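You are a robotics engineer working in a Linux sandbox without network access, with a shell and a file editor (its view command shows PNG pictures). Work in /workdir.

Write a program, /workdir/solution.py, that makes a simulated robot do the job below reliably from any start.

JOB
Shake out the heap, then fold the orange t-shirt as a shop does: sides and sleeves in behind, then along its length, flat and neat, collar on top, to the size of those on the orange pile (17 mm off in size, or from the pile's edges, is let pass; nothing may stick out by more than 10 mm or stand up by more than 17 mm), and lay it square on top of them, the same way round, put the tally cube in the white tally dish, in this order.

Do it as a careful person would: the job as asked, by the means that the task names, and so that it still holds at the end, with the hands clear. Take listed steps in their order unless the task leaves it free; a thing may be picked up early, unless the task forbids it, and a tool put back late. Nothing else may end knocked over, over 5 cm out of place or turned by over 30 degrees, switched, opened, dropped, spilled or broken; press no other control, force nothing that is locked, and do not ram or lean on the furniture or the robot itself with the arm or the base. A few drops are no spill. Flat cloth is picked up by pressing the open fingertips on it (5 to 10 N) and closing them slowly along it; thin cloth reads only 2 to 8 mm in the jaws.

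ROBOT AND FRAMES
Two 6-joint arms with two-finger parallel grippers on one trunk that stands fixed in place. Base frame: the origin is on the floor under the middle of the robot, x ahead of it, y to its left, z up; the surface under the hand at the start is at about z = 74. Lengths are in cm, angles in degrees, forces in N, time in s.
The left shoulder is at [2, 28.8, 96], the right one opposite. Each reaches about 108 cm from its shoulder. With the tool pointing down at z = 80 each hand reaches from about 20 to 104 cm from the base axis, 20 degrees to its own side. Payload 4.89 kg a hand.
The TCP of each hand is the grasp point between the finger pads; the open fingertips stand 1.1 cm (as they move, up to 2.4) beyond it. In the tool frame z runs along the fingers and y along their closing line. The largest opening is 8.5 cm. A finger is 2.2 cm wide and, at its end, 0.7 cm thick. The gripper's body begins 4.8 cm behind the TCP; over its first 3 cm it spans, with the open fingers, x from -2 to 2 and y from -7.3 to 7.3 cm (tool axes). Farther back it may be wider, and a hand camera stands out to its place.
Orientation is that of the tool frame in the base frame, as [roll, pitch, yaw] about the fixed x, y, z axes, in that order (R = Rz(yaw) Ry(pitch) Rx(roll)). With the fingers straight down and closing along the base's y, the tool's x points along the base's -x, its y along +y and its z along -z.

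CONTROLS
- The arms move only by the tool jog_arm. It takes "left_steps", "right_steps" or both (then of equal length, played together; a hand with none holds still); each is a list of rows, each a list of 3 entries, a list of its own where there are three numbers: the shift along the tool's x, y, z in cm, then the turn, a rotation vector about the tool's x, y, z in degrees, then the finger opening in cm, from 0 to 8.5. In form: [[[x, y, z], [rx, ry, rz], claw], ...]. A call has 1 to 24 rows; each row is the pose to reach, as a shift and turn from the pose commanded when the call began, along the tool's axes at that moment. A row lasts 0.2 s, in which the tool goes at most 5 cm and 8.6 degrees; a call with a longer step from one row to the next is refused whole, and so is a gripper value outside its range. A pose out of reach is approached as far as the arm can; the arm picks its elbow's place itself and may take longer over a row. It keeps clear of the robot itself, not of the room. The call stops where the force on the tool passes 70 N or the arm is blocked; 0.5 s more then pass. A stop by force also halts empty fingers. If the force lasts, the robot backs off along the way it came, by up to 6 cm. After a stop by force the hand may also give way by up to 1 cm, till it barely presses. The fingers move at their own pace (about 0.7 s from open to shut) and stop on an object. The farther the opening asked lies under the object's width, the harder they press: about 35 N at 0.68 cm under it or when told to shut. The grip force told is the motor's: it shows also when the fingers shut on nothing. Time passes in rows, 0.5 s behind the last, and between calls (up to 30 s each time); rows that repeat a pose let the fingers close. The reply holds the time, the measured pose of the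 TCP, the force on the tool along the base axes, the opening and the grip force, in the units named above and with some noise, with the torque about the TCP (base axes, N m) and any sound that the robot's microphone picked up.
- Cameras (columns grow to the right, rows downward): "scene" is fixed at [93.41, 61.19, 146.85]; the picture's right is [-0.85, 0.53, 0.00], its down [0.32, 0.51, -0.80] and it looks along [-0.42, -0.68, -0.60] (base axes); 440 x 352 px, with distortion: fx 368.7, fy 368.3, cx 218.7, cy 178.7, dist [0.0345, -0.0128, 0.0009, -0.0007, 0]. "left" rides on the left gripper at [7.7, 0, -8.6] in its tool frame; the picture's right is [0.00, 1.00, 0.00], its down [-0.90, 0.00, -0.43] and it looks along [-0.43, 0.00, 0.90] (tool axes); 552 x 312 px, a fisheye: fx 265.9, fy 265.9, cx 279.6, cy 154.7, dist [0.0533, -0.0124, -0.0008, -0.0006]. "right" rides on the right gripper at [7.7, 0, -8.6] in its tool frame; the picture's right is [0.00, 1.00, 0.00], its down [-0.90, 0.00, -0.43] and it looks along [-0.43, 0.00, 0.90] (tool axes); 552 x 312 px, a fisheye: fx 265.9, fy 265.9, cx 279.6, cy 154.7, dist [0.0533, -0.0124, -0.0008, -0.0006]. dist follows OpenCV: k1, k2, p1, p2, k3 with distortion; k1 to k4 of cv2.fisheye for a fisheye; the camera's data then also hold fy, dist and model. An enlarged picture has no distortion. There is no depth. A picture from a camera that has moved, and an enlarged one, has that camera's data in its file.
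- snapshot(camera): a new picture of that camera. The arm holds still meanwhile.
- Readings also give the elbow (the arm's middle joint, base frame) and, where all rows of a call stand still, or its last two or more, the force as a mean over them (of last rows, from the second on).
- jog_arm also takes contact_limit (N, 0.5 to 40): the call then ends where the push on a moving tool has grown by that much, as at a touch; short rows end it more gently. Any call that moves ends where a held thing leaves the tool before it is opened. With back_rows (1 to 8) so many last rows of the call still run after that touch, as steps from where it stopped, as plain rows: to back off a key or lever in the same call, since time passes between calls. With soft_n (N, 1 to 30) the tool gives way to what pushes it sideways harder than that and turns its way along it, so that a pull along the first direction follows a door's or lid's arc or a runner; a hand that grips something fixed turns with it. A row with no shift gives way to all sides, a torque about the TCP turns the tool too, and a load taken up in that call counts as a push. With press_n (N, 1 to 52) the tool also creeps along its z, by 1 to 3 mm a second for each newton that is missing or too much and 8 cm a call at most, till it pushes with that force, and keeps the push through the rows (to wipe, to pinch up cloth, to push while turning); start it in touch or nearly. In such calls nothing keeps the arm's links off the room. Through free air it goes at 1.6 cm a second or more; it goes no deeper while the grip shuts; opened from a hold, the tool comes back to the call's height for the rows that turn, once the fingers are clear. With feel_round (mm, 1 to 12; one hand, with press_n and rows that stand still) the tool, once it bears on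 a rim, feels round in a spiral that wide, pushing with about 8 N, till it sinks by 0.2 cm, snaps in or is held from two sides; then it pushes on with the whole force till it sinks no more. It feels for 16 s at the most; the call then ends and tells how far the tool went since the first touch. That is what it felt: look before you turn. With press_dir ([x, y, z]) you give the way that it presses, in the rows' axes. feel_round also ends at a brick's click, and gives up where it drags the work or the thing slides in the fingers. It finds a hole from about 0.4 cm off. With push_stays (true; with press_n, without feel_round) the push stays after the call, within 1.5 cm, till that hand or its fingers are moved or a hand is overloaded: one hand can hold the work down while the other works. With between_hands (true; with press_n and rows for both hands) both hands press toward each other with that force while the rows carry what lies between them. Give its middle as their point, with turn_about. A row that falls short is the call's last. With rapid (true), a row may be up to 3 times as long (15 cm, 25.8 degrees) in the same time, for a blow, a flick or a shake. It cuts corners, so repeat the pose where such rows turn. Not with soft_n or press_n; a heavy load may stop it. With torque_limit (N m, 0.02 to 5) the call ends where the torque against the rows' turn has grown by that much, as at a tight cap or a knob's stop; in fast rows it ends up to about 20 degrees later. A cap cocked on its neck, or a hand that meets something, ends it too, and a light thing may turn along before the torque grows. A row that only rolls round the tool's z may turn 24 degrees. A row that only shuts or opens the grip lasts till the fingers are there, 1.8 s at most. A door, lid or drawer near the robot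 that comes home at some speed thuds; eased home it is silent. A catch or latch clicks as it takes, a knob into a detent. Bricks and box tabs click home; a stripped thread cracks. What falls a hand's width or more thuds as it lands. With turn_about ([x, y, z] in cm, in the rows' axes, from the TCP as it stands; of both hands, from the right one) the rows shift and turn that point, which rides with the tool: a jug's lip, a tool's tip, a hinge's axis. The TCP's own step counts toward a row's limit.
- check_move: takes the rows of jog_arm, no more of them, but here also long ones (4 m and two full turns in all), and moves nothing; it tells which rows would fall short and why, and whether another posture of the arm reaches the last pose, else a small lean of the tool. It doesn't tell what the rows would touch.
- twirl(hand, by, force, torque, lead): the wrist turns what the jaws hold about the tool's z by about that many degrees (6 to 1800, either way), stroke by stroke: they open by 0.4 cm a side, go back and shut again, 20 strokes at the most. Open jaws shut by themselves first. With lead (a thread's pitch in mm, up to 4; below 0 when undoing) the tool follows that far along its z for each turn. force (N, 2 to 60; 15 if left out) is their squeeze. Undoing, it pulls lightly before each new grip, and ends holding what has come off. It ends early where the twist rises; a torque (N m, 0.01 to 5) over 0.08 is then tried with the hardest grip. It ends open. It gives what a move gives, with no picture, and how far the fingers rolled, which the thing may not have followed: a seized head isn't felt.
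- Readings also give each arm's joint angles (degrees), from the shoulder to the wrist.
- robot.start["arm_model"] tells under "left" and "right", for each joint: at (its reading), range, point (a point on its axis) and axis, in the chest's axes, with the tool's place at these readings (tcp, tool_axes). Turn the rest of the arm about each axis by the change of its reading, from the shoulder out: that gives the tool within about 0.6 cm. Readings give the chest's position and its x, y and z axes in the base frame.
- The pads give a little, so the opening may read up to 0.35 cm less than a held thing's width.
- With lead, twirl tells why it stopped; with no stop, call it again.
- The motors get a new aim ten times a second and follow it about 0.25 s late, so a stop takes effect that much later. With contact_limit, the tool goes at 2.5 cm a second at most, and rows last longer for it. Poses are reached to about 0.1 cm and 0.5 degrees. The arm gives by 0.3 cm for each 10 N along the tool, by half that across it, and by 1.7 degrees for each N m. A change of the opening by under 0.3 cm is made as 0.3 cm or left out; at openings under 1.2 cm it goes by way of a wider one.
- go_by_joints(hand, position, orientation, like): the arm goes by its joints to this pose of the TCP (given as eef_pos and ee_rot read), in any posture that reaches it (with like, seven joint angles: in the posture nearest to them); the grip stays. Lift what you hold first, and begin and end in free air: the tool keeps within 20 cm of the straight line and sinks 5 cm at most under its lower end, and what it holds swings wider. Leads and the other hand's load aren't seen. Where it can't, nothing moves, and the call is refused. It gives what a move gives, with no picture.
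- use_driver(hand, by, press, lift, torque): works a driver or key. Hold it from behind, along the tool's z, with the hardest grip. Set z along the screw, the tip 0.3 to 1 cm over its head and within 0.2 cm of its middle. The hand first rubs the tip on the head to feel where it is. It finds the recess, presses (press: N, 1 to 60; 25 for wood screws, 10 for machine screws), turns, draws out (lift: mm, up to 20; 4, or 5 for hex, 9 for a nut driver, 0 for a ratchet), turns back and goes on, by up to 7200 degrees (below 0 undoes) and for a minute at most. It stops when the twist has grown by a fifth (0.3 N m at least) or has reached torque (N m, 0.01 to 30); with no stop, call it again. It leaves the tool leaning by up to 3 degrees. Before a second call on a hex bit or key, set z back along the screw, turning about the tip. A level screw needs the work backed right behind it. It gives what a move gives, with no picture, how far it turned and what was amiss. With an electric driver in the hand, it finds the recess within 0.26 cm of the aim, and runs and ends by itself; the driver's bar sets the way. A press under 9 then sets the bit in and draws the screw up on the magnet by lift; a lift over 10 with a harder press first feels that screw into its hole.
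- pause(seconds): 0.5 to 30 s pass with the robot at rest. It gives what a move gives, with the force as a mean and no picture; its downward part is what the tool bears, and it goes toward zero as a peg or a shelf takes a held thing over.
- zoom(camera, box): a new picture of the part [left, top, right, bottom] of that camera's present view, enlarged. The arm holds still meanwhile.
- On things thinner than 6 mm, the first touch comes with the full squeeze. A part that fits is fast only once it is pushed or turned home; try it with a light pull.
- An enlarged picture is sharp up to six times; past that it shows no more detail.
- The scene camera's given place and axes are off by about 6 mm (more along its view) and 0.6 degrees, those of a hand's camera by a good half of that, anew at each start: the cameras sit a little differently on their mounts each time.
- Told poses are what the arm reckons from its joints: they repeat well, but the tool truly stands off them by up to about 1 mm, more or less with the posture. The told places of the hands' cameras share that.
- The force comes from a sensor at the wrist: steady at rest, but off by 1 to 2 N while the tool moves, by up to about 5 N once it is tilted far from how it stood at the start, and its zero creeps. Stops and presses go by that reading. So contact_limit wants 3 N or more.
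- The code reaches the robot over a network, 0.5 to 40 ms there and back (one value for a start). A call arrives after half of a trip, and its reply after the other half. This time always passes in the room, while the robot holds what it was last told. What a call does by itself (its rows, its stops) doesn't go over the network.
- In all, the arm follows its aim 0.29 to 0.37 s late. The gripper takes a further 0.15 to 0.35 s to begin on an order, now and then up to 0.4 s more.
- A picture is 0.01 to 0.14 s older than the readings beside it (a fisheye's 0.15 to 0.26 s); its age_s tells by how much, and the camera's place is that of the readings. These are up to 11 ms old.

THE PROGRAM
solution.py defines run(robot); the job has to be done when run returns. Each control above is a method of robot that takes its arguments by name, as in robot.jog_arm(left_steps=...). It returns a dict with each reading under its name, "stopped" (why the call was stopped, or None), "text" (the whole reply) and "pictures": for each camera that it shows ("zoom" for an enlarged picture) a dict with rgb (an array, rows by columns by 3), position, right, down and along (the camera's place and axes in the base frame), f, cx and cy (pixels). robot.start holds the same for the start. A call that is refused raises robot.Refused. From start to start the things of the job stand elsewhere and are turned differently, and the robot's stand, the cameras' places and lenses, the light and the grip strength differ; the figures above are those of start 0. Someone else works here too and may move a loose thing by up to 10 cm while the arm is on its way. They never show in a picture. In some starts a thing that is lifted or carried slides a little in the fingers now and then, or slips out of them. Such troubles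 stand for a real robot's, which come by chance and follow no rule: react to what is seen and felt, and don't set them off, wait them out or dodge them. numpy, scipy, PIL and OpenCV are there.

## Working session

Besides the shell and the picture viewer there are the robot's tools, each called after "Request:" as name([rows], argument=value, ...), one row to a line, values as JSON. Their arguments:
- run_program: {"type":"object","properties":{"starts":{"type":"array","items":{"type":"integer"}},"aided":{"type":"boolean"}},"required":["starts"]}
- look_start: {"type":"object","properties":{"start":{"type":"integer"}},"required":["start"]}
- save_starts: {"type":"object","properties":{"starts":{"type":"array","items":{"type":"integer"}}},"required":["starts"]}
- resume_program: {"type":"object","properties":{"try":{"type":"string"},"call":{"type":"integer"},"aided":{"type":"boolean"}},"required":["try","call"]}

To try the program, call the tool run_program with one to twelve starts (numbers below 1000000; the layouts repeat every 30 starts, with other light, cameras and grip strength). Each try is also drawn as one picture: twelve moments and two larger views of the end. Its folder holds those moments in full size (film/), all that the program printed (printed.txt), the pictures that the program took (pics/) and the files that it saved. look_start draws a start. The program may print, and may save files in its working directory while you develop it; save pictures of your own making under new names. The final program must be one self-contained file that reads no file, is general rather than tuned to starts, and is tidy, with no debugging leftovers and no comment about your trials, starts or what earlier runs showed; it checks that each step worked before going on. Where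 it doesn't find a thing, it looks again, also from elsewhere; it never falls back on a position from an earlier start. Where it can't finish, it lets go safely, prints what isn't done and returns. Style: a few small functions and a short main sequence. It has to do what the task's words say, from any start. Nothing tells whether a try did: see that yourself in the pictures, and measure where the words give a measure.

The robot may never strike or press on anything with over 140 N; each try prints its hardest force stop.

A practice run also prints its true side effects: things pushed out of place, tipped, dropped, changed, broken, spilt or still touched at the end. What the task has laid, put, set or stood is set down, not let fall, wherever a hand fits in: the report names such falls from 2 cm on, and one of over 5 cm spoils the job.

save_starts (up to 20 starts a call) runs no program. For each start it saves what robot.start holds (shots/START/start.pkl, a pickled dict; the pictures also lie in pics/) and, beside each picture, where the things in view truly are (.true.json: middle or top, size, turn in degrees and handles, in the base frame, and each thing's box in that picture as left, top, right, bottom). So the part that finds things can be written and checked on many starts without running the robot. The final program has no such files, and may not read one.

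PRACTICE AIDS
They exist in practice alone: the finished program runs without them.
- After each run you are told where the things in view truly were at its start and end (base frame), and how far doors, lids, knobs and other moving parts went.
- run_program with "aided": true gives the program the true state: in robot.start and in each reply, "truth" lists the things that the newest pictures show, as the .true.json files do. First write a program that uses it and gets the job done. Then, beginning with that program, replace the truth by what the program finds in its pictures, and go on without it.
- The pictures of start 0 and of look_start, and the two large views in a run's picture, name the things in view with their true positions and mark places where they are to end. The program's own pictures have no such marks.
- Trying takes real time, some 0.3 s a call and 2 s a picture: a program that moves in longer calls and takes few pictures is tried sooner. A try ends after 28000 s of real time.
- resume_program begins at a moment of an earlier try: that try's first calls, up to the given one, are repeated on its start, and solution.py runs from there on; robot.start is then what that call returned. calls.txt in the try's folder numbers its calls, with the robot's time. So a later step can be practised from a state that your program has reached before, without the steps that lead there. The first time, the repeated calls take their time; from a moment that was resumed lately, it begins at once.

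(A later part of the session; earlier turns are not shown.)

Request:
run_program(starts=[13,1093,1114,1102,1072,1038,1001,1088], aided=true)

```text
start 13: the program ran to its end; ended at 65 s after 32 calls; force stops 0; side effects: none; picture: runs/030_start13/film.png
truly, at the start (base frame, cm): orange t-shirt middle [70.1, 59.1, 77.2], its own corners (two of the hem, then the upper outer ends) [[77.9, 57.6, 74.1], [70.6, 58.6, 74.1], [67.6, 69.9, 74.1], [73.6, 50.3, 74.1]], the middle of its top edge [62.5, 63.3, 74.5], 21% lying open; tally cube middle [64.1, 88.3, 75.2], turned 99.0 degrees; white tally dish top [84.1, -9.0, 74.3], turned 17.0 degrees; folded orange t-shirt middle [71.6, 12.3, 77.1], turned -90.0 degrees; folded orange t-shirt middle [72.6, 12.6, 75.0], turned -93.0 degrees
truly, at the end (base frame, cm): orange t-shirt middle [70.1, 59.1, 77.2], its own corners (two of the hem, then the upper outer ends) [[77.9, 57.6, 74.1], [70.6, 58.6, 74.1], [67.6, 69.9, 74.1], [73.6, 50.3, 74.1]], the middle of its top edge [62.5, 63.3, 74.5], 21% lying open; tally cube middle [64.1, 88.3, 75.2], turned 99.0 degrees; white tally dish top [84.1, -9.0, 74.3], turned 17.0 degrees

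start 1093: the program ran to its end; ended at 65 s after 32 calls; force stops 0; side effects: none; picture: runs/030_start1093/film.png
truly, at the start (base frame, cm): orange t-shirt middle [70.1, 59.1, 77.2], its own corners (two of the hem, then the upper outer ends) [[77.9, 57.6, 74.1], [70.7, 58.5, 74.1], [67.7, 69.8, 74.1], [73.6, 50.3, 74.1]], the middle of its top edge [62.5, 63.2, 74.5], 21% lying open; tally cube middle [64.1, 88.2, 75.2], turned 99.0 degrees; white tally dish top [84.1, -9.0, 74.3], turned 17.0 degrees
truly, at the end (base frame, cm): orange t-shirt middle [70.1, 59.1, 77.2], its own corners (two of the hem, then the upper outer ends) [[77.9, 57.6, 74.1], [70.7, 58.5, 74.1], [67.7, 69.8, 74.1], [73.6, 50.3, 74.1]], the middle of its top edge [62.5, 63.2, 74.5], 21% lying open; tally cube middle [64.1, 88.2, 75.2], turned 99.0 degrees; white tally dish top [84.1, -9.0, 74.3], turned 17.0 degrees

start 1114: the program ran to its end; ended at 56 s after 27 calls; force stops 0; side effects: none; picture: runs/030_start1114/film.png
truly, at the start (base frame, cm): orange t-shirt middle [63.0, -21.9, 77.2], its own corners (two of the hem, then the upper outer ends) [[70.7, -23.9, 74.1], [63.6, -22.4, 74.1], [61.5, -10.9, 74.1], [65.8, -30.9, 74.1]], the middle of its top edge [55.8, -17.1, 74.5], 21% lying open; tally cube middle [55.5, 13.4, 75.2], turned 95.0 degrees; white tally dish top [78.3, -78.9, 74.3], turned 1.0 degrees; folded orange t-shirt middle [61.9, -59.9, 77.1], turned -95.0 degrees; folded orange t-shirt middle [62.9, -60.1, 75.0], turned -98.0 degrees
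truly, at the end (base frame, cm): orange t-shirt middle [63.0, -21.9, 77.2], its own corners (two of the hem, then the upper outer ends) [[70.7, -23.9, 74.1], [63.6, -22.4, 74.1], [61.5, -10.9, 74.1], [65.8, -30.9, 74.1]], the middle of its top edge [55.8, -17.1, 74.5], 21% lying open; tally cube middle [55.5, 13.4, 75.2], turned 95.0 degrees; white tally dish top [78.3, -78.9, 74.3], turned 1.0 degrees

start 1102: the program ran to its end; ended at 57 s after 27 calls; force stops 0; side effects: none; picture: runs/030_start1102/film.png
truly, at the start (base frame, cm): orange t-shirt middle [63.5, -3.5, 77.2], its own corners (two of the hem, then the upper outer ends) [[70.9, -6.2, 74.1], [63.9, -4.2, 74.1], [62.7, 7.5, 74.1], [65.5, -12.8, 74.1]], the middle of its top edge [56.6, 1.8, 74.5], 20% lying open; tally cube middle [57.6, 20.7, 75.2], turned 88.0 degrees; white tally dish top [83.1, -69.9, 74.3], turned -11.0 degrees; folded orange t-shirt middle [58.9, -58.8, 77.1], turned -66.0 degrees; folded orange t-shirt middle [59.6, -58.2, 75.0], turned -68.0 degrees
truly, at the end (base frame, cm): orange t-shirt middle [63.5, -3.5, 77.2], its own corners (two of the hem, then the upper outer ends) [[70.9, -6.2, 74.1], [63.9, -4.2, 74.1], [62.7, 7.5, 74.1], [65.5, -12.8, 74.1]], the middle of its top edge [56.6, 1.8, 74.5], 20% lying open; tally cube middle [57.6, 20.7, 75.2], turned 88.0 degrees; white tally dish top [83.1, -69.9, 74.3], turned -11.0 degrees

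start 1072: the program ran to its end; ended at 58 s after 27 calls; force stops 0; side effects: none; picture: runs/030_start1072/film.png
truly, at the start (base frame, cm): orange t-shirt middle [63.5, -3.5, 77.2], its own corners (two of the hem, then the upper outer ends) [[70.9, -6.2, 74.1], [63.9, -4.2, 74.1], [62.7, 7.5, 74.1], [65.5, -12.8, 74.1]], the middle of its top edge [56.6, 1.8, 74.5], 20% lying open; tally cube middle [57.6, 20.7, 75.2], turned 88.0 degrees; white tally dish top [83.1, -69.9, 74.3], turned -11.0 degrees; folded orange t-shirt middle [58.9, -58.8, 77.1], turned -66.0 degrees; folded orange t-shirt middle [59.6, -58.2, 75.0], turned -68.0 degrees; white tally dish middle [83.1, -69.9, 75.7], turned -11.0 degrees
truly, at the end (base frame, cm): orange t-shirt middle [63.5, -3.5, 77.2], its own corners (two of the hem, then the upper outer ends) [[70.9, -6.2, 74.1], [63.9, -4.2, 74.1], [62.7, 7.5, 74.1], [65.5, -12.8, 74.1]], the middle of its top edge [56.6, 1.8, 74.5], 20% lying open; tally cube middle [57.6, 20.7, 75.2], turned 88.0 degrees; white tally dish top [83.1, -69.9, 74.3], turned -11.0 degrees

start 1038: the program ran to its end; ended at 59 s after 30 calls; force stops 0; side effects: none; picture: runs/030_start1038/film.png
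truly, at the start (base frame, cm): orange t-shirt middle [48.6, 14.8, 77.2], its own corners (two of the hem, then the upper outer ends) [[56.5, 14.8, 74.1], [49.2, 14.4, 74.1], [44.1, 24.9, 74.1], [53.7, 6.8, 74.1]], the middle of its top edge [40.3, 17.4, 74.5], 21% lying open; tally cube middle [37.3, 39.6, 75.2], turned 70.0 degrees; white tally dish top [63.3, -47.0, 74.3], turned 32.0 degrees; white tally dish middle [63.3, -47.0, 75.7], turned 32.0 degrees; folded orange t-shirt middle [37.1, -36.2, 77.1], turned -81.0 degrees; folded orange t-shirt middle [38.2, -35.0, 75.0], turned -83.0 degrees
truly, at the end (base frame, cm): orange t-shirt middle [48.6, 14.8, 77.2], its own corners (two of the hem, then the upper outer ends) [[56.5, 14.8, 74.1], [49.2, 14.4, 74.1], [44.1, 24.9, 74.1], [53.7, 6.8, 74.1]], the middle of its top edge [40.3, 17.4, 74.5], 21% lying open; tally cube middle [37.3, 39.6, 75.2], turned 70.0 degrees; white tally dish top [63.3, -47.0, 74.3], turned 32.0 degrees; folded orange t-shirt middle [37.1, -36.2, 77.1], turned -81.0 degrees; folded orange t-shirt middle [38.2, -35.0, 75.0], turned -83.0 degrees; white tally dish middle [63.3, -47.0, 75.7], turned 32.0 degrees

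start 1001: the program ran to its end; ended at 62 s after 30 calls; force stops 0; side effects: none; picture: runs/030_start1001/film.png
truly, at the start (base frame, cm): orange t-shirt middle [65.7, -1.8, 77.2], its own corners (two of the hem, then the upper outer ends) [[73.6, -1.3, 74.1], [66.4, -2.2, 74.1], [60.7, 8.0, 74.1], [71.2, -9.5, 74.1]], the middle of its top edge [57.3, 0.4, 74.5], 20% lying open; tally cube middle [59.8, 30.4, 75.2], turned 96.0 degrees; white tally dish top [78.1, -62.3, 74.3], turned 13.0 degrees; folded orange t-shirt middle [56.2, -41.7, 77.1], turned -74.0 degrees; folded orange t-shirt middle [57.1, -40.5, 75.0], turned -76.0 degrees
truly, at the end (base frame, cm): orange t-shirt middle [65.7, -1.8, 77.2], its own corners (two of the hem, then the upper outer ends) [[73.6, -1.3, 74.1], [66.4, -2.2, 74.1], [60.7, 8.0, 74.1], [71.2, -9.5, 74.1]], the middle of its top edge [57.3, 0.4, 74.5], 20% lying open; tally cube middle [59.8, 30.4, 75.2], turned 96.0 degrees; white tally dish top [78.1, -62.3, 74.3], turned 13.0 degrees

start 1088: the program ran to its end; ended at 64 s after 30 calls; force stops 0; side effects: none; picture: runs/030_start1088/film.png
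truly, at the start (base frame, cm): orange t-shirt middle [67.3, 43.8, 77.2], its own corners (two of the hem, then the upper outer ends) [[75.1, 45.5, 74.1], [68.1, 43.6, 74.1], [61.0, 52.9, 74.1], [73.9, 37.1, 74.1]], the middle of its top edge [58.7, 44.8, 74.5], 21% lying open; tally cube middle [53.9, 70.8, 75.2], turned 94.0 degrees; white tally dish top [80.0, -14.7, 74.3], turned -29.0 degrees; folded orange t-shirt middle [56.6, 1.0, 77.1], turned -97.0 degrees; folded orange t-shirt middle [57.6, 0.6, 75.0], turned -99.0 degrees
truly, at the end (base frame, cm): orange t-shirt middle [67.3, 43.8, 77.2], its own corners (two of the hem, then the upper outer ends) [[75.1, 45.5, 74.1], [68.1, 43.6, 74.1], [61.0, 52.9, 74.1], [73.9, 37.1, 74.1]], the middle of its top edge [58.7, 44.8, 74.5], 21% lying open; tally cube middle [53.9, 70.8, 75.2], turned 94.0 degrees; white tally dish top [80.0, -14.7, 74.3], turned -29.0 degrees; folded orange t-shirt middle [56.6, 1.0, 77.1], turned -97.0 degrees; folded orange t-shirt middle [57.6, 0.6, 75.0], turned -99.0 degrees
```

```bash
cd /workdir/runs; R=$(ls | tail -1 | cut -c1-3); grep -E "RESULT|CRASH|STOP|NOTE" ${R}_*/log.txt | sed 's/..._start//; s/\/log.txt:\[ *[0-9]*\] RESULT//' | cut -c1-220
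```

```text
1001 left sees ([-0.73, 0.89] [0.96, 0.28] 21.14 18.28)
1001 [-0.06, -0.2, -0.04] [0.35, 0.39, -1.12] pile [-0.17, 0.1] 0.1 21.48 17.56 cube [-0.19, 0.15] dish [-0.2, -0.1] heap 303 [67.0, 118.0] n 14
1038 left sees ([-0.16, 0.23] [0.99, 0.17] 21.11 17.47)
1038 [0.18, 0.4, 0.08] [-0.71, -0.11, 0.34] pile [-0.17, 0.15] 0.6 21.53 17.56 cube [-0.04, -0.07] dish [-0.1, 0.05] heap 294 [68.0, 119.0] n 14
1072 [-0.08, 0.09, 0.78] [-0.07, -0.13, 0.05] pile [-0.05, 0.14] 0.6 21.66 17.62 cube [0.03, -0.1] dish [-0.1, -0.15] heap 305 [68.0, 119.0] n 12
1088 left sees ([0.02, 0.02] [0.99, -0.12] 21.15 17.24)
1088 [-0.28, -0.21, 0.95] [-0.35, 0.08, -0.38] pile [0.04, 0.17] 0.2 21.13 17.22 cube [0.09, 0.28] dish [-0.15, -0.3] heap 294 [68.0, 119.0] n 14
1093 left sees ([0.07, -0.01] [1.0, -0.0] 21.38 17.5)
1093 [0.29, 0.32, -1.29] [-0.14, 0.22, -0.28] pile None None 21.49 17.51 cube [0.23, -0.02] dish [-0.05, -0.15] heap 301 [66.0, 118.0] n 14
1102 [-0.2, -0.2, 0.36] [0.38, -0.61, -1.32] pile [-0.15, 0.02] 0.3 21.58 17.58 cube [-0.02, 0.04] dish [-0.1, -0.15] heap 305 [66.0, 119.0] n 12
1114 [0.17, -0.3, 0.29] [0.34, -0.37, -0.67] pile [-0.03, 0.2] -0.2 21.46 17.49 cube [0.09, -0.01] dish [0.05, 0.0] heap 302 [67.0, 119.0] n 12
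13 left sees ([0.1, -0.03] [1.0, -0.01] 21.4 17.49)
13 [-0.44, -0.02, 0.11] [0.08, 0.22, -0.12] pile [-0.16, 0.22] -0.7 21.51 17.54 cube [-0.04, 0.08] dish [-0.05, 0.15] heap 305 [68.0, 119.0] n 14
```

```bash
cd /workdir/dev && ./b.sh && wc -l motion.py sight.py hem.py hands.py job.py spy.py ../solution.py && cat motion.py
```

```text
  163 motion.py
  123 sight.py
   41 hem.py
  188 hands.py
  401 job.py
   46 spy.py
  962 ../solution.py
 1924 total
from collections import namedtuple

import numpy as np
import cv2
from scipy import ndimage, optimize
from scipy.spatial.transform import Rotation

TABLE = 74.0
PILE = 4.2
HANDS = ('left', 'right')
SIDE = {'left': 1.0, 'right': -1.0}
BASE = {'left': np.array([6.0, 42.0]), 'right': np.array([6.0, -42.0])}
TIP = 2.3
UP = np.eye(7)[2]
Box = namedtuple('Box', 'middle up length width')


def unit(v):
    v = np.asarray(v, float)
    return v / max(np.linalg.norm(v), 1e-9)


def heading(deg):
    return np.array([np.cos(np.radians(deg)), np.sin(np.radians(deg))])


def angle(v):
    return np.degrees(np.arctan2(v[1], v[0]))


def left_of(v):
    return np.array([-v[1], v[0]])


def wrap(deg, about=0.0, period=360.0):
    return (deg - about + period / 2) % period - period / 2 + about


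def pose(xy, height, yaw=0.0, lean=(0.0, 0.0), grip=0.0):
    return np.array([xy[0], xy[1], height, yaw, lean[0], lean[1], grip], float)


def frame(p):
    c, s = heading(p[3])
    axes = cv2.Rodrigues(np.radians([p[5], -p[4], 0.0]))[0] @ [[-c, -s, 0], [-s, c, 0], [0, 0, -1.0]]
    return np.array([p[0], p[1], TABLE + p[2]]) - TIP * axes[:, 2], axes


def read_pose(hand, reading):
    axes = Rotation.from_euler('xyz', reading[hand + '_ee_rot'], degrees=True).as_matrix()
    tip = np.array(reading[hand + '_eef_pos']) + TIP * axes[:, 2]
    lean = unit(axes[:2, 2]) * np.degrees(np.arccos(min(1.0, -axes[2, 2])))
    level = Rotation.from_rotvec([-lean[1], lean[0], 0], degrees=True).as_matrix() @ axes
    yaw = wrap(angle(-level[:2, 0]), -SIDE[hand] * reading[hand + '_joint angles'][0])
    return pose(tip, tip[2] - TABLE, yaw, lean, np.clip(reading[hand + '_width'], 0, 8.5))


def spare_reach(hand, p):
    """How far the arm is from being stretched out, and from meeting its own base."""
    tcp, axes = frame(p)
    z = axes[:, 2]
    wrist = tcp - 24.2 * z - [*BASE[hand], 96.0]
    rho = max(np.hypot(wrist[0], wrist[1]), 13.4)
    ax, ay = left_of(heading(angle(wrist) + SIDE[hand] * np.degrees(np.arcsin(13.3 / rho))))
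    link = unit([-z[2] * ay, z[2] * ax, z[0] * ay - z[1] * ax])
    return (81.7 - np.linalg.norm(wrist + 13.3 * SIDE[hand] * np.array([ax, ay, 0.0]) - 10.0 * link),
            rho - np.interp(wrist[2], (17, 25), (26.7, 18.5)))


def within_reach(hand, p, way=None, spare=2.0):
    """The pose, leaning as much more as the arm needs to get there; along `way` if one is given."""
    far, near = spare_reach(hand, p)
    if min(far, near) >= spare:
        return p
    out = unit(p[:2] - BASE[hand]) * np.sign(near - far)
    step = np.zeros(7)
    step[4:6] = out if way is None else way * np.sign(way @ out)
    leans = np.arange(0.0, 76.0, 7.5)
    room = np.array([min(spare_reach(hand, p + k * step)) for k in leans])
    best = room.argmax() + 1
    return p + np.interp(spare, room[:best], leans[:best]) * step


def lean_needed(hand, p, way=None):
    p = within_reach(hand, p, way)
    return np.linalg.norm(p[4:6]) if min(spare_reach(hand, p)) > 1.5 else 90.0


def off_wall(p, wall):
    """The pose, leaning no more than leaves the wrist clear of the wall."""
    p = p.copy()
    p[4] = max(p[4], -np.degrees(np.arcsin(np.clip((wall - 5 - p[0]) / 32, -1, 1))))
    return p


def stride(a, b, speed, turn):
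    (p, r), (q, s) = frame(a), frame(b)
    turned = np.degrees(np.arccos(np.clip((np.trace(r.T @ s) - 1) / 2, -1, 1)))
    return max(np.linalg.norm(q - p) / speed, turned / turn)


class Arms:
    def __init__(self, robot):
        self.robot = robot
        self.reading = robot.start
        self.wall = np.inf
        self.camera_error = {h: np.zeros(3) for h in HANDS}
        self.at = {h: read_pose(h, robot.start) for h in HANDS}

    def rows(self, ways, speed, turn):
        rows = {h: [self.at[h]] for h in ways}
        for k in range(max(map(len, ways.values()))):
            goal = {h: within_reach(h, off_wall(w[min(k, len(w) - 1)], self.wall)) for h, w in ways.items()}
            count = max(1, *(int(np.ceil(max(stride(rows[h][-1], goal[h], speed, turn),
                                             abs(goal[h][3] - rows[h][-1][3]) / turn))) for h in ways))
            while True:
                leg = {h: [within_reach(h, p, spare=1.0) for p in np.linspace(rows[h][-1], goal[h], count + 1)[1:]] for h in ways}
                if count > 60 or all(stride(a, b, speed, turn) < 1.02 for h in ways for a, b in zip(rows[h][-1:] + leg[h], leg[h])):
                    break
                count += 1 + count // 5
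            for h in ways:
                rows[h] += [np.append(p[:6], goal[h][6]) for p in leg[h]]
        return {h: r[1:] for h, r in rows.items()}

    def steps(self, hand, rows):
        origin, axes = frame(self.at[hand])
        return [[(axes.T @ (tcp - origin)).tolist(), Rotation.from_matrix(axes.T @ turned).as_rotvec(degrees=True).tolist(), float(row[6])]
                for row, (tcp, turned) in zip(rows, map(frame, rows))]

    def can_go(self, ways):
        steps = {h + '_steps': self.steps(h, [within_reach(h, p) for p in poses]) for h, poses in ways.items()}
        return 'fall short' not in self.robot.check_move(**steps)['text']

    def move(self, ways, speed=4.8, **options):
        """Take the hands through their poses, in step; tells whether they got to the last."""
        rows = self.rows({h: np.atleast_2d(w) for h, w in ways.items()}, speed, 24.0 if options.get('rapid') else 8.2)
        for first in range(0, max(map(len, rows.values())), 24):
            part = {h: r[first:first + 24] for h, r in rows.items()}
            self.reading = self.robot.jog_arm(**{h + '_steps': self.steps(h, r) for h, r in part.items()}, **options)
            told = {h: read_pose(h, self.reading) for h in part}
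            short = self.reading['stopped'] or any(np.linalg.norm(told[h][:3] - r[-1][:3]) > 1.5 for h, r in part.items())
            for h, r in part.items():
                rests_in_air = len(r) > 2 and r[-1][2] > 10 and np.allclose(r[-1], r[-3])
                self.at[h] = np.append(told[h][:6], r[-1][6]) if short or rests_in_air else r[-1]
            if short:
                return False
        return True

    def shifted(self, hand, xy=(0.0, 0.0), up=0.0, grip=None):
        p = self.at[hand] + [xy[0], xy[1], up, 0, 0, 0, 0]
        p[6] = p[6] if grip is None else grip
        return p

    def force(self, hand):
        return np.array(self.reading[hand + '_contact_force'])

    def width(self, hand):
        return self.reading[hand + '_width']

    def holds(self, hand):
        return self.at[hand][6] < self.width(hand) - 0.12
```

```bash
cd /workdir/dev && cat job.py
```

```text
class Room:
    """Where the things on the table were last seen. `home` is where the pile belongs;
    `spot` (middle of the hem) and `up` (toward the collar) tell where to fold."""

    def __init__(self, arms):
        self.arms, self.places, self.pushed_along = arms, {}, []
        self.table = self.pile = self.home = self.spot = self.up = None

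    def survey(self, *names):
        for x, y in ((60, 44), (50, 22), (66, 60)):
            go_together(self.arms, {h: over(h, (x, y * SIDE[h]), 45) for h in HANDS})
            pictures = [picture(self.arms, h, 50) for h in HANDS]
            low, high = (TopView(pictures, (65, 0), np.array([55, 115]), level, 0.3) for level in (1.2, 3.5))
            table = find_table(low) if 'table' in names else self.table
            pile = find_pile(high) if 'pile' in names else self.pile
            if table is None or pile is None:
                continue
            found = dict(table=table.T, pile=pile, shirt=find_shirt(low, pile), cube=find_cube(low, table), dish=find_dish(low))
            if all(found[name] is not None for name in names):
                self.table, self.pile, self.arms.wall = table, pile, table[1, 0]
                return self.places.update({name: found[name][0] for name in names})
        raise Failed('could not find the ' + ' or '.join(names))

    def see(self, name, find, height, level, half, near=4.0):
        """Look straight down on a thing. `find` gives its middle first; what it gives is handed on."""
        for _ in range(4):
            centre = self.places[name]
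            found = find(look(self.arms, centre, height, level, half))
            if found is None:
                self.survey(name)
                continue
            self.places[name] = found[0]
            if np.linalg.norm(found[0] - centre) < near:
                return found
        raise Failed(f'the {name} is not in view')

    def see_shirt(self, level=0.4):
        return self.see('shirt', lambda view: find_shirt(view, self.pile), 36, level, 36, 7)[1:]

    def see_pile(self, level=PILE):
        self.pile = self.see('pile', find_pile, 32, level, 28)
        if not self.pushed_along:
            self.home = self.pile

    def pushed(self, along, across):
        """The pile as it would stand after a push along and one across the way it first lay."""
        return moved(self.pile._replace(up=self.home.up), along, across) if along or across else self.pile

    def see_cube(self):
        return self.see('cube', lambda view: find_cube(view, self.table), 16, 2.0, 16)

    def see_dish(self):
        return self.see('dish', find_dish, 20, 2.5, 20)[0]


def gap(box, xy):
    offset = xy - box.middle
    return np.maximum(abs(offset @ box.up) - box.length / 2, abs(offset @ left_of(box.up)) - box.width / 2)


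def moved(box, along, across):
    return box._replace(middle=box.middle + along * box.up + across * left_of(box.up))


def corners(box, steps=(-1, 1)):
    return np.array([moved(box, a * box.length / 2, b * box.width / 2).middle for a in steps for b in steps])


def free_spot(room, pile):
    """Cost, middle of the hem and direction of the best place to fold: on the table, in reach, and clear of things."""
    hems = np.stack(np.meshgrid(*(np.arange(a, b) for a, b in room.table.T)), -1).reshape(-1, 2)
    things = [(p, 4.0) for p in corners(pile, (-1, 0, 1))] + [(room.places['cube'], 6.0), (room.places['dish'], 9.0)]
    best = []
    for deg in range(-30, 31, 5):
        up = heading(deg)
        cost = 0.02 * abs(deg) + 0.02 * np.linalg.norm(hems - [40, 0], axis=1)
        for hand in HANDS:
            at = lambda u, out: hems + u * up + SIDE[hand] * out * left_of(up)
            for u, out, reach in ((35, 22, 88), (41, 14, 90), (33, -3, 88), (39, 7, 88), (2, -15, 86)):
                cost += np.maximum(distance(hand, at(u, out)) - reach, 0) ** 2 / 20
            for u, out in ((0, 17), (37, 25), (52, 15)):
                cost += 5 * np.maximum(np.maximum(room.table[0] + 2.5 - at(u, out), at(u, out) - room.table[1] + 2.5), 0).sum(1) ** 2
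            cost += np.maximum(36 - at(0, 17)[:, 0], 0) ** 2 / 20
        for thing, margin in things:
            u, n = (thing - hems) @ up, abs((thing - hems) @ left_of(up))
            clear = np.minimum(np.maximum(abs(u - 22) - 24, n - 17), np.maximum(abs(u - 33) - 9, n - 24))
            cost += np.maximum(margin - clear, 0) ** 2 + np.maximum(margin + 5 - clear, 0) ** 2 / 50
        best.append((cost.min(), deg, hems[cost.argmin()]))
    cost, deg, hem = min(best)
    return cost, hem, heading(deg)


def way_is_free(room, along, across):
    boxes = [room.pushed(along * min(2 * t, 1), across * max(2 * t - 1, 0)) for t in np.linspace(0.1, 1, 10)]
    return all(gap(b, room.places['dish']) > 7.5 and gap(b, room.places['cube']) > 4
               and np.all((corners(b) > room.table[0]) & (corners(b) < room.table[1])) for b in boxes)


def push_pile(arms, room, goal, axis, level):
    """Push the pile along `axis` till it is abreast of `goal`."""
    for pushes_left in (3, 2, 1, 0):
        shift = ((goal - room.pile.middle) @ axis) * axis
        if np.linalg.norm(shift) < 2.5:
            return
        check(pushes_left, 'the pile does not slide')
        room.places['pile'] = room.pile.middle + push(arms, room.pile, shift)
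        room.see_pile(level)


def move_pile(arms, room, along, across):
    goal = room.pushed(along, across).middle
    for length, axis in ((along, room.home.up), (across, left_of(room.home.up))):
        if length:
            room.pushed_along.append(axis)
            push_pile(arms, room, goal, axis, PILE)


def put_pile_back(arms, room, goal=None):
    for axis in 2 * room.pushed_along[::-1]:
        push_pile(arms, room, room.home.middle if goal is None else goal, axis, PILE + 1)


def make_room(arms, room):
    """Choose where to fold; a pile that stands in the only place both hands reach is pushed aside for the while."""
    shifts = [(0, 0)] + [(a, b) for a in (0, -10) for b in (-10, -15, -20) if way_is_free(room, a, b)]
    move_pile(arms, room, *min(shifts, key=lambda s: free_spot(room, room.pushed(*s))[0] + 6 * np.count_nonzero(s)))
    _, room.spot, room.up = free_spot(room, room.pile)


def get_ready(arms, room):
    room.survey('table', 'pile', 'shirt', 'cube', 'dish')
    marks = ((room.places['cube'], 1.25, lambda view: view.orange), (moved(room.pile, -6, 0).middle, PILE, lambda view: view.print))
    for hand in HANDS:
        calibrate(arms, hand, *min(marks, key=lambda mark: distance(hand, mark[0])))
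    room.see_pile()
    make_room(arms, room)


def unmoved(arms, hand, view, mask):
    """How well what the hand sees right under it agrees with an earlier view."""
    now = TopView([picture(arms, hand)], arms.at[hand][:2], 5)
    return np.mean((now.orange | now.print) == view.sample(mask.astype(float), now.xy).round())


def heap_ends(arms, room):
    """Where the hands are to pinch the two ends of the heap; one that is too far for its hand is drawn nearer by the other."""
    for _ in range(5):
        view, shirt = room.see_shirt()
        left, right = far_ends(view.outline(shirt), room.up if view.area(shirt) > 900 else np.zeros(2))
        across = unit(left - right)
        spots = {'left': pose(left - 2.3 * across, 0, angle(across) - 158, grip=3.5),
                 'right': pose(right + 1.6 * across, 0, angle(across) - 121, grip=3.5)}
        far = [h for h, p in spots.items() if lean_needed(h, p, heading(p[3])) > 40]
        if not far:
            go_together(arms, {h: within_reach(h, p, heading(p[3]), 3.0) + 10 * UP for h, p in spots.items()})
            if min(unmoved(arms, h, view, shirt) for h in HANDS) > 0.72:
                return spots
            continue
        hand, end = other(far[0]), spots[far[0]]
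        shift = SIDE[far[0]] * across * np.clip(distance(far[0], end[:2]) - 80, 10, 30)
        go_alone(arms, hand, [end + 14 * UP], end[:2] + shift)
        pinch(arms, {hand: end})
        carry(arms, {hand: [arms.shifted(hand, up=1), arms.shifted(hand, shift, 1)]}, speed=3)
        let_go(arms, unit(shift), [hand])
        room.places['shirt'] = room.places['shirt'] + 0.8 * shift
    raise Failed('the heap is out of reach')


def shake_out(arms, room):
    spots = heap_ends(arms, room)
    pinch(arms, spots)
    span = min(np.linalg.norm(spots['left'][:2] - spots['right'][:2]) + 4, 44.0)
    hang = lambda span, *steps: way(room.spot, room.up, span, steps)
    room.places['shirt'] = room.spot + 21 * room.up
    carry(arms, {h: [arms.shifted(h, up=8), arms.shifted(h, up=20)] + p for h, p in hang(span, (5, 33, 0), (-3, 37, 0)).items()})
    taut = not carry(arms, hang(45, (-3, 37, 0)), contact_limit=5)
    span = np.linalg.norm(arms.at['left'][:2] - arms.at['right'][:2]) - 2 * taut
    carry(arms, hang(span - 1, *[(-3, height, 0) for height in (33, 40, 33, 40, 35, 35)]), speed=14, rapid=True)
    carry(arms, hang(span, (-3, 30, 0), (0, 26, 0), (9, 19, 0), (22, 9, -10), (33, 3, -20), (35, 1.2, -20)), speed=4)
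    let_go(arms, room.up)


def lay_flat(arms, room, view, shirt):
    """Hang the shirt by the corners of its hem and lay it down again, collar first."""
    hem, up, misfit = fit_hem(view, shirt, room.up)
    check(misfit < 1.0, 'the hem does not lie open')
    left, right = hem_corners(view, shirt, hem, up)
    up, span = -left_of(unit(left - right)), np.linalg.norm(left - right) - 3.2
    pinch(arms, pair((left + right) / 2 + 0.5 * up, 0, span, angle(up), grip=3.5), 1.7 * up)
    hang = lambda *steps: way(room.spot, room.up, span + 0.2, steps)
    room.places['shirt'] = room.spot + 22 * room.up
    carry(arms, hang((13, 12, 0), *4 * [(47, 45, 45)]), speed=4)
    carry(arms, hang((47, 42, 45), (33, 35, 35), (5.5, 3, 25), (2.5, 1.2, 25)), speed=4)
    let_go(arms, -room.up)


def spread(arms, room):
    for _ in range(4):
        view, shirt = room.see_shirt()
        body = fit_body(view, shirt, *fit_hem(view, shirt, room.up)[:2], 22)
        if body.length > 40.5 and 31.2 < body.width < 34.5 and view.area(shirt & view.print) < 3:
            return view, shirt, body
        lay_flat(arms, room, view, shirt)
    raise Failed('the shirt does not lie flat')


def fold_side(arms, room, view, shirt, body, hand):
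    """`hand` takes the sleeve on its side and the other the corner of the hem; both carry them over to the back."""
    out = SIDE[hand] * left_of(body.up)
    u, n = np.array([body.up, out]) @ (view.xy[shirt] - body.middle).T
    along = u[(u > 20) & (n > n[u > 20].max() - 2)].mean()
    corner = hem_corners(view, shirt, body.middle, body.up)[HANDS.index(hand)]
    spots = {hand: body.middle + along * body.up + (n[abs(u - along) < 1].max() - 1.6) * out, other(hand): corner + 1.6 * body.up - 1.2 * out}
    pinch(arms, {h: pose(p, 0, angle(body.up), grip=3.5) for h, p in spots.items()}, -1.7 * out)
    half, ends = room.pile.width / 2 + 0.4, {}
    for h, level, bulge in ((hand, 30, 0.25), (other(hand), 8, 0.65)):
        excess = -n[abs(u - level) < 2].min() - half
        crease = half - bulge - (np.clip(excess, -0.7, 0.7) if excess < 3 else 0.0)
        ends[h] = spots[h] - (2 * ((spots[h] - body.middle) @ out - crease) - 1.9) * out
    carry(arms, {h: arc(arms.at[h], ends[h], 1.5, 25) for h in HANDS}, speed=3)
    let_go(arms, -out)


def fold_length(arms, room, strip):
    pinch(arms, pair(strip.middle + 1.4 * strip.up, 0.1, strip.width - 4.5, angle(strip.up), grip=4.0, splay=10), 1.9 * strip.up)
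    shift = 2 * (strip.length - room.pile.length - 5.1)
    carry(arms, {h: arc(arms.at[h], arms.at[h][:2] + shift * strip.up, 2.5, 20) for h in HANDS}, speed=3)
    let_go(arms, strip.up)
    room.places['shirt'] = strip.middle + (strip.length - 11) * strip.up


def see_packet(room, up):
    view, shirt = room.see_shirt(1.5)
    packet = fit_box(view.outline(shirt), up)
    misfit = max(abs(packet.length - room.pile.length - 0.6), abs(packet.width - room.pile.width - 0.6))
    check(misfit < 1.9 and squareness(view, shirt) > 0.8, 'the shirt is not folded to the size of the pile')
    return packet


def fold(arms, room):
    view, shirt, body = spread(arms, room)
    for hand in HANDS:
        fold_side(arms, room, view, shirt, body, hand)
        view, shirt = room.see_shirt()
    strip = fit_body(view, shirt, body.middle, body.up, 35)
    check(abs(strip.width - room.pile.width - 1) < 2.5, 'the sides are not folded in to the width of the pile')
    fold_length(arms, room, strip)
    return see_packet(room, strip.up)


def laying(pile, packet):
    """The way of both hands that lays the shirt, hanging by its fold, on the pile, collar first."""
    steps = [(20, 25, 0), (20, 19, 0), (13, 14.5, 0), (3, 3.9, 4), (0, 1.9, 5)]
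    return way(moved(pile, 2.3 - packet.length / 2, 0).middle, pile.up, packet.width - 3.7, [(u, PILE + h, lean) for u, h, lean in steps], 15)


def can_lay(arms, pile, packet):
    ways = laying(pile, packet)
    ends = {h: poses[-1] for h, poses in ways.items()}
    return (all(lean_needed(h, p) < 47 for h in HANDS for p in ways[h])
            and arms.can_go({h: ways[h] + parting(ends, h, -pile.up) for h in HANDS}))


def shift_into_reach(arms, room, packet):
    """The shortest push, along and across the pile, after which both hands can lay the shirt on it."""
    go_together(arms, pair(room.spot + 10 * room.up, 29, 24, 0, grip=4.5, splay=15))
    for along, across in sorted(((a, b) for a in (0, 10) for b in (0, *range(6, 60, 3))), key=sum):
        slack = 2.0 if along or across else 0.0
        cramped = across and pushing(room.pushed(along, 0), across * left_of(room.home.up))[2]
        if slack and (cramped or not way_is_free(room, along, across)):
            continue
        if can_lay(arms, room.pushed(along - slack * bool(along), across - slack), packet):
            return along, across
    raise Failed('the pile is out of reach')


def bring_pile_into_reach(arms, room, packet):
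    room.see_pile()
    for _ in range(3):
        shift = shift_into_reach(arms, room, packet)
        if not any(shift):
            return
        move_pile(arms, room, *shift)
    raise Failed('the pile is out of reach')


def turn_round(arms, room, packet, pile):
    """Spin the folded shirt on the table, so that its fold comes to the far side and it lies well to the left of `pile`."""
    start, goal = packet.middle, room.spot + 18 * room.up
    goal[1] = max(goal[1], pile.middle[1] + 28)
    if distance(nearer(start), start) > 86:
        slide(arms, start, goal, angle(packet.up), 0)
        start = goal
    slide(arms, start, goal, angle(packet.up) - 90, 190)
    room.places['shirt'] = goal


def stack(arms, room, packet):
    turn_round(arms, room, packet, room.pushed(*shift_into_reach(arms, room, packet)))
    bring_pile_into_reach(arms, room, packet)
    packet = see_packet(room, packet.up)
    ways, edge = laying(room.pile, packet), moved(packet, packet.length / 2 - 1.3, 0).middle
    pinch(arms, pair(edge, 0.2, packet.width - 4.0, angle(packet.up), -6, 4.5, 15), -2.0 * packet.up, 0.42)
    carry(arms, way(edge, packet.up, packet.width - 3.7, [(-5, 7, 0), (-15, 19, 0), (-17, 28, 0)], 15), speed=4)
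    check(carry(arms, {h: 3 * poses[:1] for h, poses in ways.items()}, speed=4) and carry(arms, ways, speed=3), 'the hands did not get to the pile')
    let_go(arms, -room.pile.up)
    pat(arms, room.pile)


def overhang(arms, pile):
    """How far cloth reaches past the edges of the pile; without end unless the print shows on top, the right way round."""
    view = look(arms, pile.middle, 32, PILE + 1.5, 28)
    top = find_pile(view)
    return max(gap(pile, view.outline(m)).max() for m in view.cloths()) if top is not None and top.up @ pile.up > 0.9 else np.inf


def take_off_pile(arms, room):
    hand, place = nearer(room.pile.middle), room.spot + 15 * room.up
    grasp = pose(room.pile.middle, PILE + 0.3, angle(room.pile.up), grip=5.0)
    go_alone(arms, hand, [grasp + 12 * UP], place)
    pinch(arms, {hand: grasp})
    carry(arms, {hand: [arms.shifted(hand, up=32), pose(place, 36), pose(place, 5)]}, speed=4)
    let_go(arms, room.up, [hand])
    room.places['shirt'] = place


def round_pile(pile, start, goal):
    """The way for a thing carried low from start to goal, past the far side of the pile."""
    left, right = (moved(pile, 17.5, side * 15.5).middle for side in (1, -1))
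    for route in ([start, goal], [start, right, goal], [start, left, goal]):
        if all(gap(pile, np.linspace(a, b, 40)).min() > min(5.5, gap(pile, a), gap(pile, b)) - 0.1 for a, b in zip(route, route[1:])):
            return route
    return [start, left, right, goal]


def move_cube(arms, room, place, deg):
    """Carry the cube into the dish or, with a hand that does not reach the dish, to where the other one can take it."""
    last = nearer(room.places['dish'])
    hand = last if distance(last, place) < 86 or distance(last, place) < distance(other(last), place) else other(last)
    yaw = wrap(deg, angle(place - BASE[hand]), 90)
    at = lambda xy, height, grip=0.0: pose(xy, height, yaw, grip=grip)
    goal = room.places['dish'] if hand == last else room.spot + 12 * room.up
    go_alone(arms, hand, [at(place, 14, 6.0), at(place, 4.5, 6.0)], goal)
    floor = 1.0 if np.linalg.norm(place - room.places['dish']) < 5 else 0.3
    if arms.move({hand: at(place, floor, 6.0)}, contact_limit=6):
        arms.move({hand: 3 * [at(place, floor)]})
    if not 2.0 < arms.width(hand) < 3.0:
        return arms.move({hand: [arms.shifted(hand, grip=6.0), arms.shifted(hand, up=8, grip=6.0)]})
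    arms.move({hand: [at(xy, 4.7) for xy in round_pile(room.pile, place, goal)] + [at(goal, 4.7)]}, speed=3)
    room.places['cube'] = arms.at[hand][:2]
    empty_hands(arms)


def tally(arms, room):
    for _ in range(8):
        dish = room.see_dish()
        place, deg = room.see_cube()
        if np.linalg.norm(place - dish) < 3.0:
            return
        move_cube(arms, room, place, deg)
    raise Failed('the cube is not in the dish')


def fold_and_stack(arms, room):
    get_ready(arms, room)
    aside = room.pile.middle
    for attempts_left in (2, 1, 0):
        try:
            shake_out(arms, room)
            stack(arms, room, fold(arms, room))
            square = overhang(arms, room.pile) < 2.6
            if attempts_left and not square:
                take_off_pile(arms, room)
            return check(square, 'the shirt does not lie square on the pile')
        except Exception as trouble:
            check(attempts_left, trouble)
            print('Starting again:', trouble)
            empty_hands(arms)
            put_pile_back(arms, room, aside)


def attempt(task, step, arms, room):
    try:
        step(arms, room)
        return True
    except Exception as trouble:
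        print(f'Not done: {task} ({trouble})')
        empty_hands(arms)
        return False


def run(robot):
    arms = Arms(robot)
    room = Room(arms)
    stacked = attempt('folding the shirt and laying it on the pile', fold_and_stack, arms, room)
    attempt('pushing the pile back to its place', put_pile_back, arms, room)
    if stacked:
        attempt('putting the cube in the dish', tally, arms, room)
    else:
        print('Not done: putting the cube in the dish')
    arms.move({h: risen(arms, h, 25) for h in HANDS})
```

```bash
cd /workdir/dev && cat hands.py
```

```text
class Failed(Exception):
    pass


def check(ok, trouble):
    if not ok:
        raise Failed(trouble)


def other(hand):
    return 'right' if hand == 'left' else 'left'


def nearer(xy):
    return 'left' if xy[1] > 0 else 'right'


def distance(hand, xy):
    return np.linalg.norm(xy - BASE[hand], axis=-1)


def risen(arms, hand, height=10.0):
    return arms.shifted(hand, up=max(0.0, height - arms.at[hand][2]))


def over(hand, centre, height):
    p = pose(np.asarray(centre) + [7.7, 0], height, grip=8.5)
    while spare_reach(hand, p)[0] < 2.0:
        p[:2] -= unit(p[:2] - BASE[hand])
    return p


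def go_alone(arms, hand, poses, later=None):
    """Take one hand through its poses, after the other has made way for these and for a `later` place."""
    idle = other(hand)
    x, y = max((p[:2] for p in (arms.at[hand], poses[0], later) if p is not None), key=lambda xy: SIDE[idle] * xy[1])
    aside = pose((np.clip(x - 20, 38, 55), SIDE[idle] * np.clip(SIDE[idle] * y + 38, 10, 60)), 25, -45 * SIDE[idle], grip=4.0)
    for _ in range(2):
        if arms.move({hand: 2 * [risen(arms, hand, 14)] + poses, idle: [risen(arms, idle, 14), aside]}):
            return True
        for h in HANDS[::-1]:
            arms.move({h: arms.shifted(h, (0, 8 * SIDE[h]), 4)})
    return False


def go_together(arms, poses):
    arms.move({h: [risen(arms, h, 14)] + 3 * [poses[h]] for h in HANDS})


def picture(arms, hand, margin=90):
    """A picture, free of distortion, of what lies under the hand's camera."""
    shot = arms.robot.zoom(camera=hand, box=[margin, 0, 560 - margin, 30])['pictures']['zoom']
    turn = Rotation.from_euler('z', arms.at[hand][3], degrees=True)
    return {**shot, 'position': shot['position'] - turn.apply(arms.camera_error[hand])}


def calibrate(arms, hand, place, level, mask):
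    """Measure how far a hand's camera is off its told place, by seeing one mark with the hand turned either way and from either side."""
    out = unit(place - BASE[hand])
    across, centre, seen = left_of(out), place - out * max(0, distance(hand, place) - 75), []
    for side, turn in ((1, -1), (1, 1), (-1, 1)):
        go_alone(arms, hand, 3 * [pose(centre + (10 * side + 7.7 * turn) * across, 33, angle(out) + 90 * turn, grip=8.5)])
        view = TopView([picture(arms, hand)], place, 14, level, 0.1)
        seen += sorted(map(view.middle, view.blobs(mask(view), 2.5)), key=lambda xy: np.linalg.norm(xy - place))[:1]
    if len(seen) == 3 and np.ptp(seen, axis=0).max() < 3:
        turned, shifted = seen[1] - seen[0], seen[2] - seen[1]
        arms.camera_error[hand] = np.array([turned @ across / 2, -turned @ out / 2, shifted @ across * (42 - level) / 20])


def look(arms, centre, height, level, half):
    hand = nearer(centre)
    go_alone(arms, hand, 3 * [over(hand, centre, height)])
    return TopView([picture(arms, hand)], centre, half, level)


def pair(centre, height, span, deg, lean=0.0, grip=0.0, splay=0.0):
    n = left_of(heading(deg))
    return {h: pose(centre + SIDE[h] * span / 2 * n, height, deg - 90 * SIDE[h], lean * heading(deg) - splay * SIDE[h] * n, grip)
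            for h in HANDS}


def way(start, up, span, steps, splay=0.0):
    """Poses of both hands, side by side, for steps of (distance along `up`, height, lean)."""
    pairs = [pair(start + u * up, height, span, angle(up), lean, splay=splay) for u, height, lean in steps]
    return {h: [p[h] for p in pairs] for h in HANDS}


def arc(start, end, height, lean):
    shift, poses = end - start[:2], []
    for t in (0.2, 0.4, 0.6, 0.8, 1.0):
        p = start.copy()
        p[:2] += shift * (0.5 * t + 0.25 * (1 - np.cos(np.pi * t)))
        p[2] += (height - start[2]) * t + 0.4 * np.linalg.norm(shift) * np.sin(np.pi * t)
        p[4:6] -= lean * t * unit(shift)
        poses.append(p)
    return poses


def pinch(arms, spots, slide=np.zeros(2), thick=0.12):
    """Press the open fingertips on the cloth and close them while the hand slides along."""
    spots = {h: within_reach(h, p, heading(p[3]), 3.0) for h, p in spots.items()}
    low = {h: p + UP * 1.1 * np.sin(np.radians(np.linalg.norm(p[4:6]))) for h, p in spots.items()}
    for press in (6.0, 9.0, 12.0):
        check(arms.move({h: [p + UP * np.clip(arms.at[h][2], 8, 14), p + UP * 2.5] for h, p in low.items()}),
              'the hands did not get to the cloth')
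        idle = {h: arms.force(h)[2] for h in low}
        arms.move(low, speed=1.5)
        ease = {h: np.clip(0.04 * (arms.force(h)[2] - idle[h] - press), -0.25, 0.6) for h in low}
        arms.move({h: [arms.shifted(h, up=ease[h]), arms.shifted(h, slide / 2, ease[h], 0.0)]
                   + 4 * [arms.shifted(h, slide, ease[h] + 0.05, 0.0)] for h in low})
        low = {h: p - 0.2 * UP for h, p in low.items() if arms.width(h) < thick}
        if not low:
            return
        arms.move({h: arms.shifted(h, -slide / 2, 0.5, p[6]) for h, p in low.items()})
    raise Failed('the fingers did not catch the cloth')


def carry(arms, ways, **options):
    arrived = arms.move(ways, **options)
    check(all(map(arms.holds, ways)), 'the shirt slipped out of the fingers')
    return arrived


def parting(at, hand, away):
    apart = unit(at[hand][:2] - at[other(hand)][:2])
    return [at[hand] + [*(d * away + up / 2 * apart), up, 0, 0, 0, 0] for d, up in ((2.0, 0.7), (3.5, 3.0), (4.0, 7.0))]


def let_go(arms, away, hands=HANDS):
    arms.move({h: arms.shifted(h, up=0.2, grip=3.0) for h in hands})
    arms.move({h: parting(arms.at, h, away) for h in hands})


def empty_hands(arms):
    """Lower what the hands hold till it lies on something, let go and rise."""
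    full = [h for h in HANDS if arms.holds(h)]
    if full:
        arms.move({h: arms.shifted(h, up=-arms.at[h][2] - 0.2) for h in full}, contact_limit=5)
        arms.move({h: arms.shifted(h, up=0.1, grip=3.7) for h in full})
        arms.move({h: arms.shifted(h, up=10) for h in full})


def slide(arms, start, end, yaw=0.0, turn=0.0):
    """Press the spread fingertips on the folded shirt and slide it over the table, turning it."""
    hand = nearer(start)
    first, last = within_reach(hand, pose(start, 0, yaw, grip=8.5)), within_reach(hand, pose(end, 0, yaw + turn, grip=8.5))
    check(go_alone(arms, hand, [first + UP * 10, first + UP * 2.5], end), 'the hand did not get to the folded shirt')
    idle = arms.force(hand)[2]
    arms.move({hand: first}, speed=1.5)
    while arms.force(hand)[2] - idle < 11.5 and arms.at[hand][2] > -1.5:
        arms.move({hand: arms.shifted(hand, up=-0.2)})
    arms.move({hand: 2 * [last + UP * arms.at[hand][2]]})
    arms.move({hand: arms.shifted(hand, up=8)})


def pat(arms, box):
    """Press the top of a pile flat with the spread fingertips."""
    hand = nearer(box.middle)
    spots = [within_reach(hand, pose(moved(box, u, n).middle, PILE, angle(box.up), grip=8.5)) for u in (2, -2.5, -7) for n in (-2.3, 2.3)]
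    if go_alone(arms, hand, [spots[0] + UP * 10, spots[0] + UP * 4]):
        for p in spots:
            arms.move({hand: [p + UP * 4, p + UP * 2.5, p, p + UP * 4]}, speed=2)
    arms.move({hand: arms.shifted(hand, up=8)})


def pushing(box, shift):
    """The hand and the poses that push a pile along one of its axes, with the spread fingertips low on the side of the lowest shirt,
    and how cramped that is for the arm."""
    ahead, length = unit(shift), np.linalg.norm(shift)
    side = box.middle - ahead * (1.2 + (abs(ahead @ box.up) * box.length + abs(ahead @ left_of(box.up)) * box.width) / 2)
    hand, across = nearer(side + shift / 2), left_of(ahead)
    yaw = wrap(angle(ahead), angle(side - BASE[hand]))
    steps = [(-5, 14), (-3, 4), *[(k, -0.55) for k in (-2.5, *np.linspace(-2.5, length, 2 + int(length / 4)))], (length - 3, 1.5), (length - 5, 14)]
    ways = [[within_reach(hand, pose(side + off * across + k * ahead, height, yaw, 18 * ahead, 8.5)) for k, height in steps] for off in (0, 2.5, -2.5)]
    cramp = [round(max(abs(p[4:6] @ across) + max(0, 6 - spare_reach(hand, p)[1]) for p in poses[2:-2])) for poses in ways]
    return hand, [p + UP * 0.08 * abs(p[4:6] @ across) for p in ways[np.argmin(cramp)]], min(cramp)


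def push(arms, box, shift):
    """Push a pile, and tell how far the hand got with it."""
    hand, poses, _ = pushing(box, shift)
    check(go_alone(arms, hand, poses[:2], poses[-3]), 'the hand did not get to the pile')
    pushed, back = arms.move({hand: poses[2:-2]}), -unit(shift)
    missing = poses[-3][:2] - arms.at[hand][:2]
    arms.move({hand: poses[-2:] if pushed else [arms.shifted(hand, 3 * back, 2), arms.shifted(hand, 5 * back, 14)]})
    return shift - missing
```

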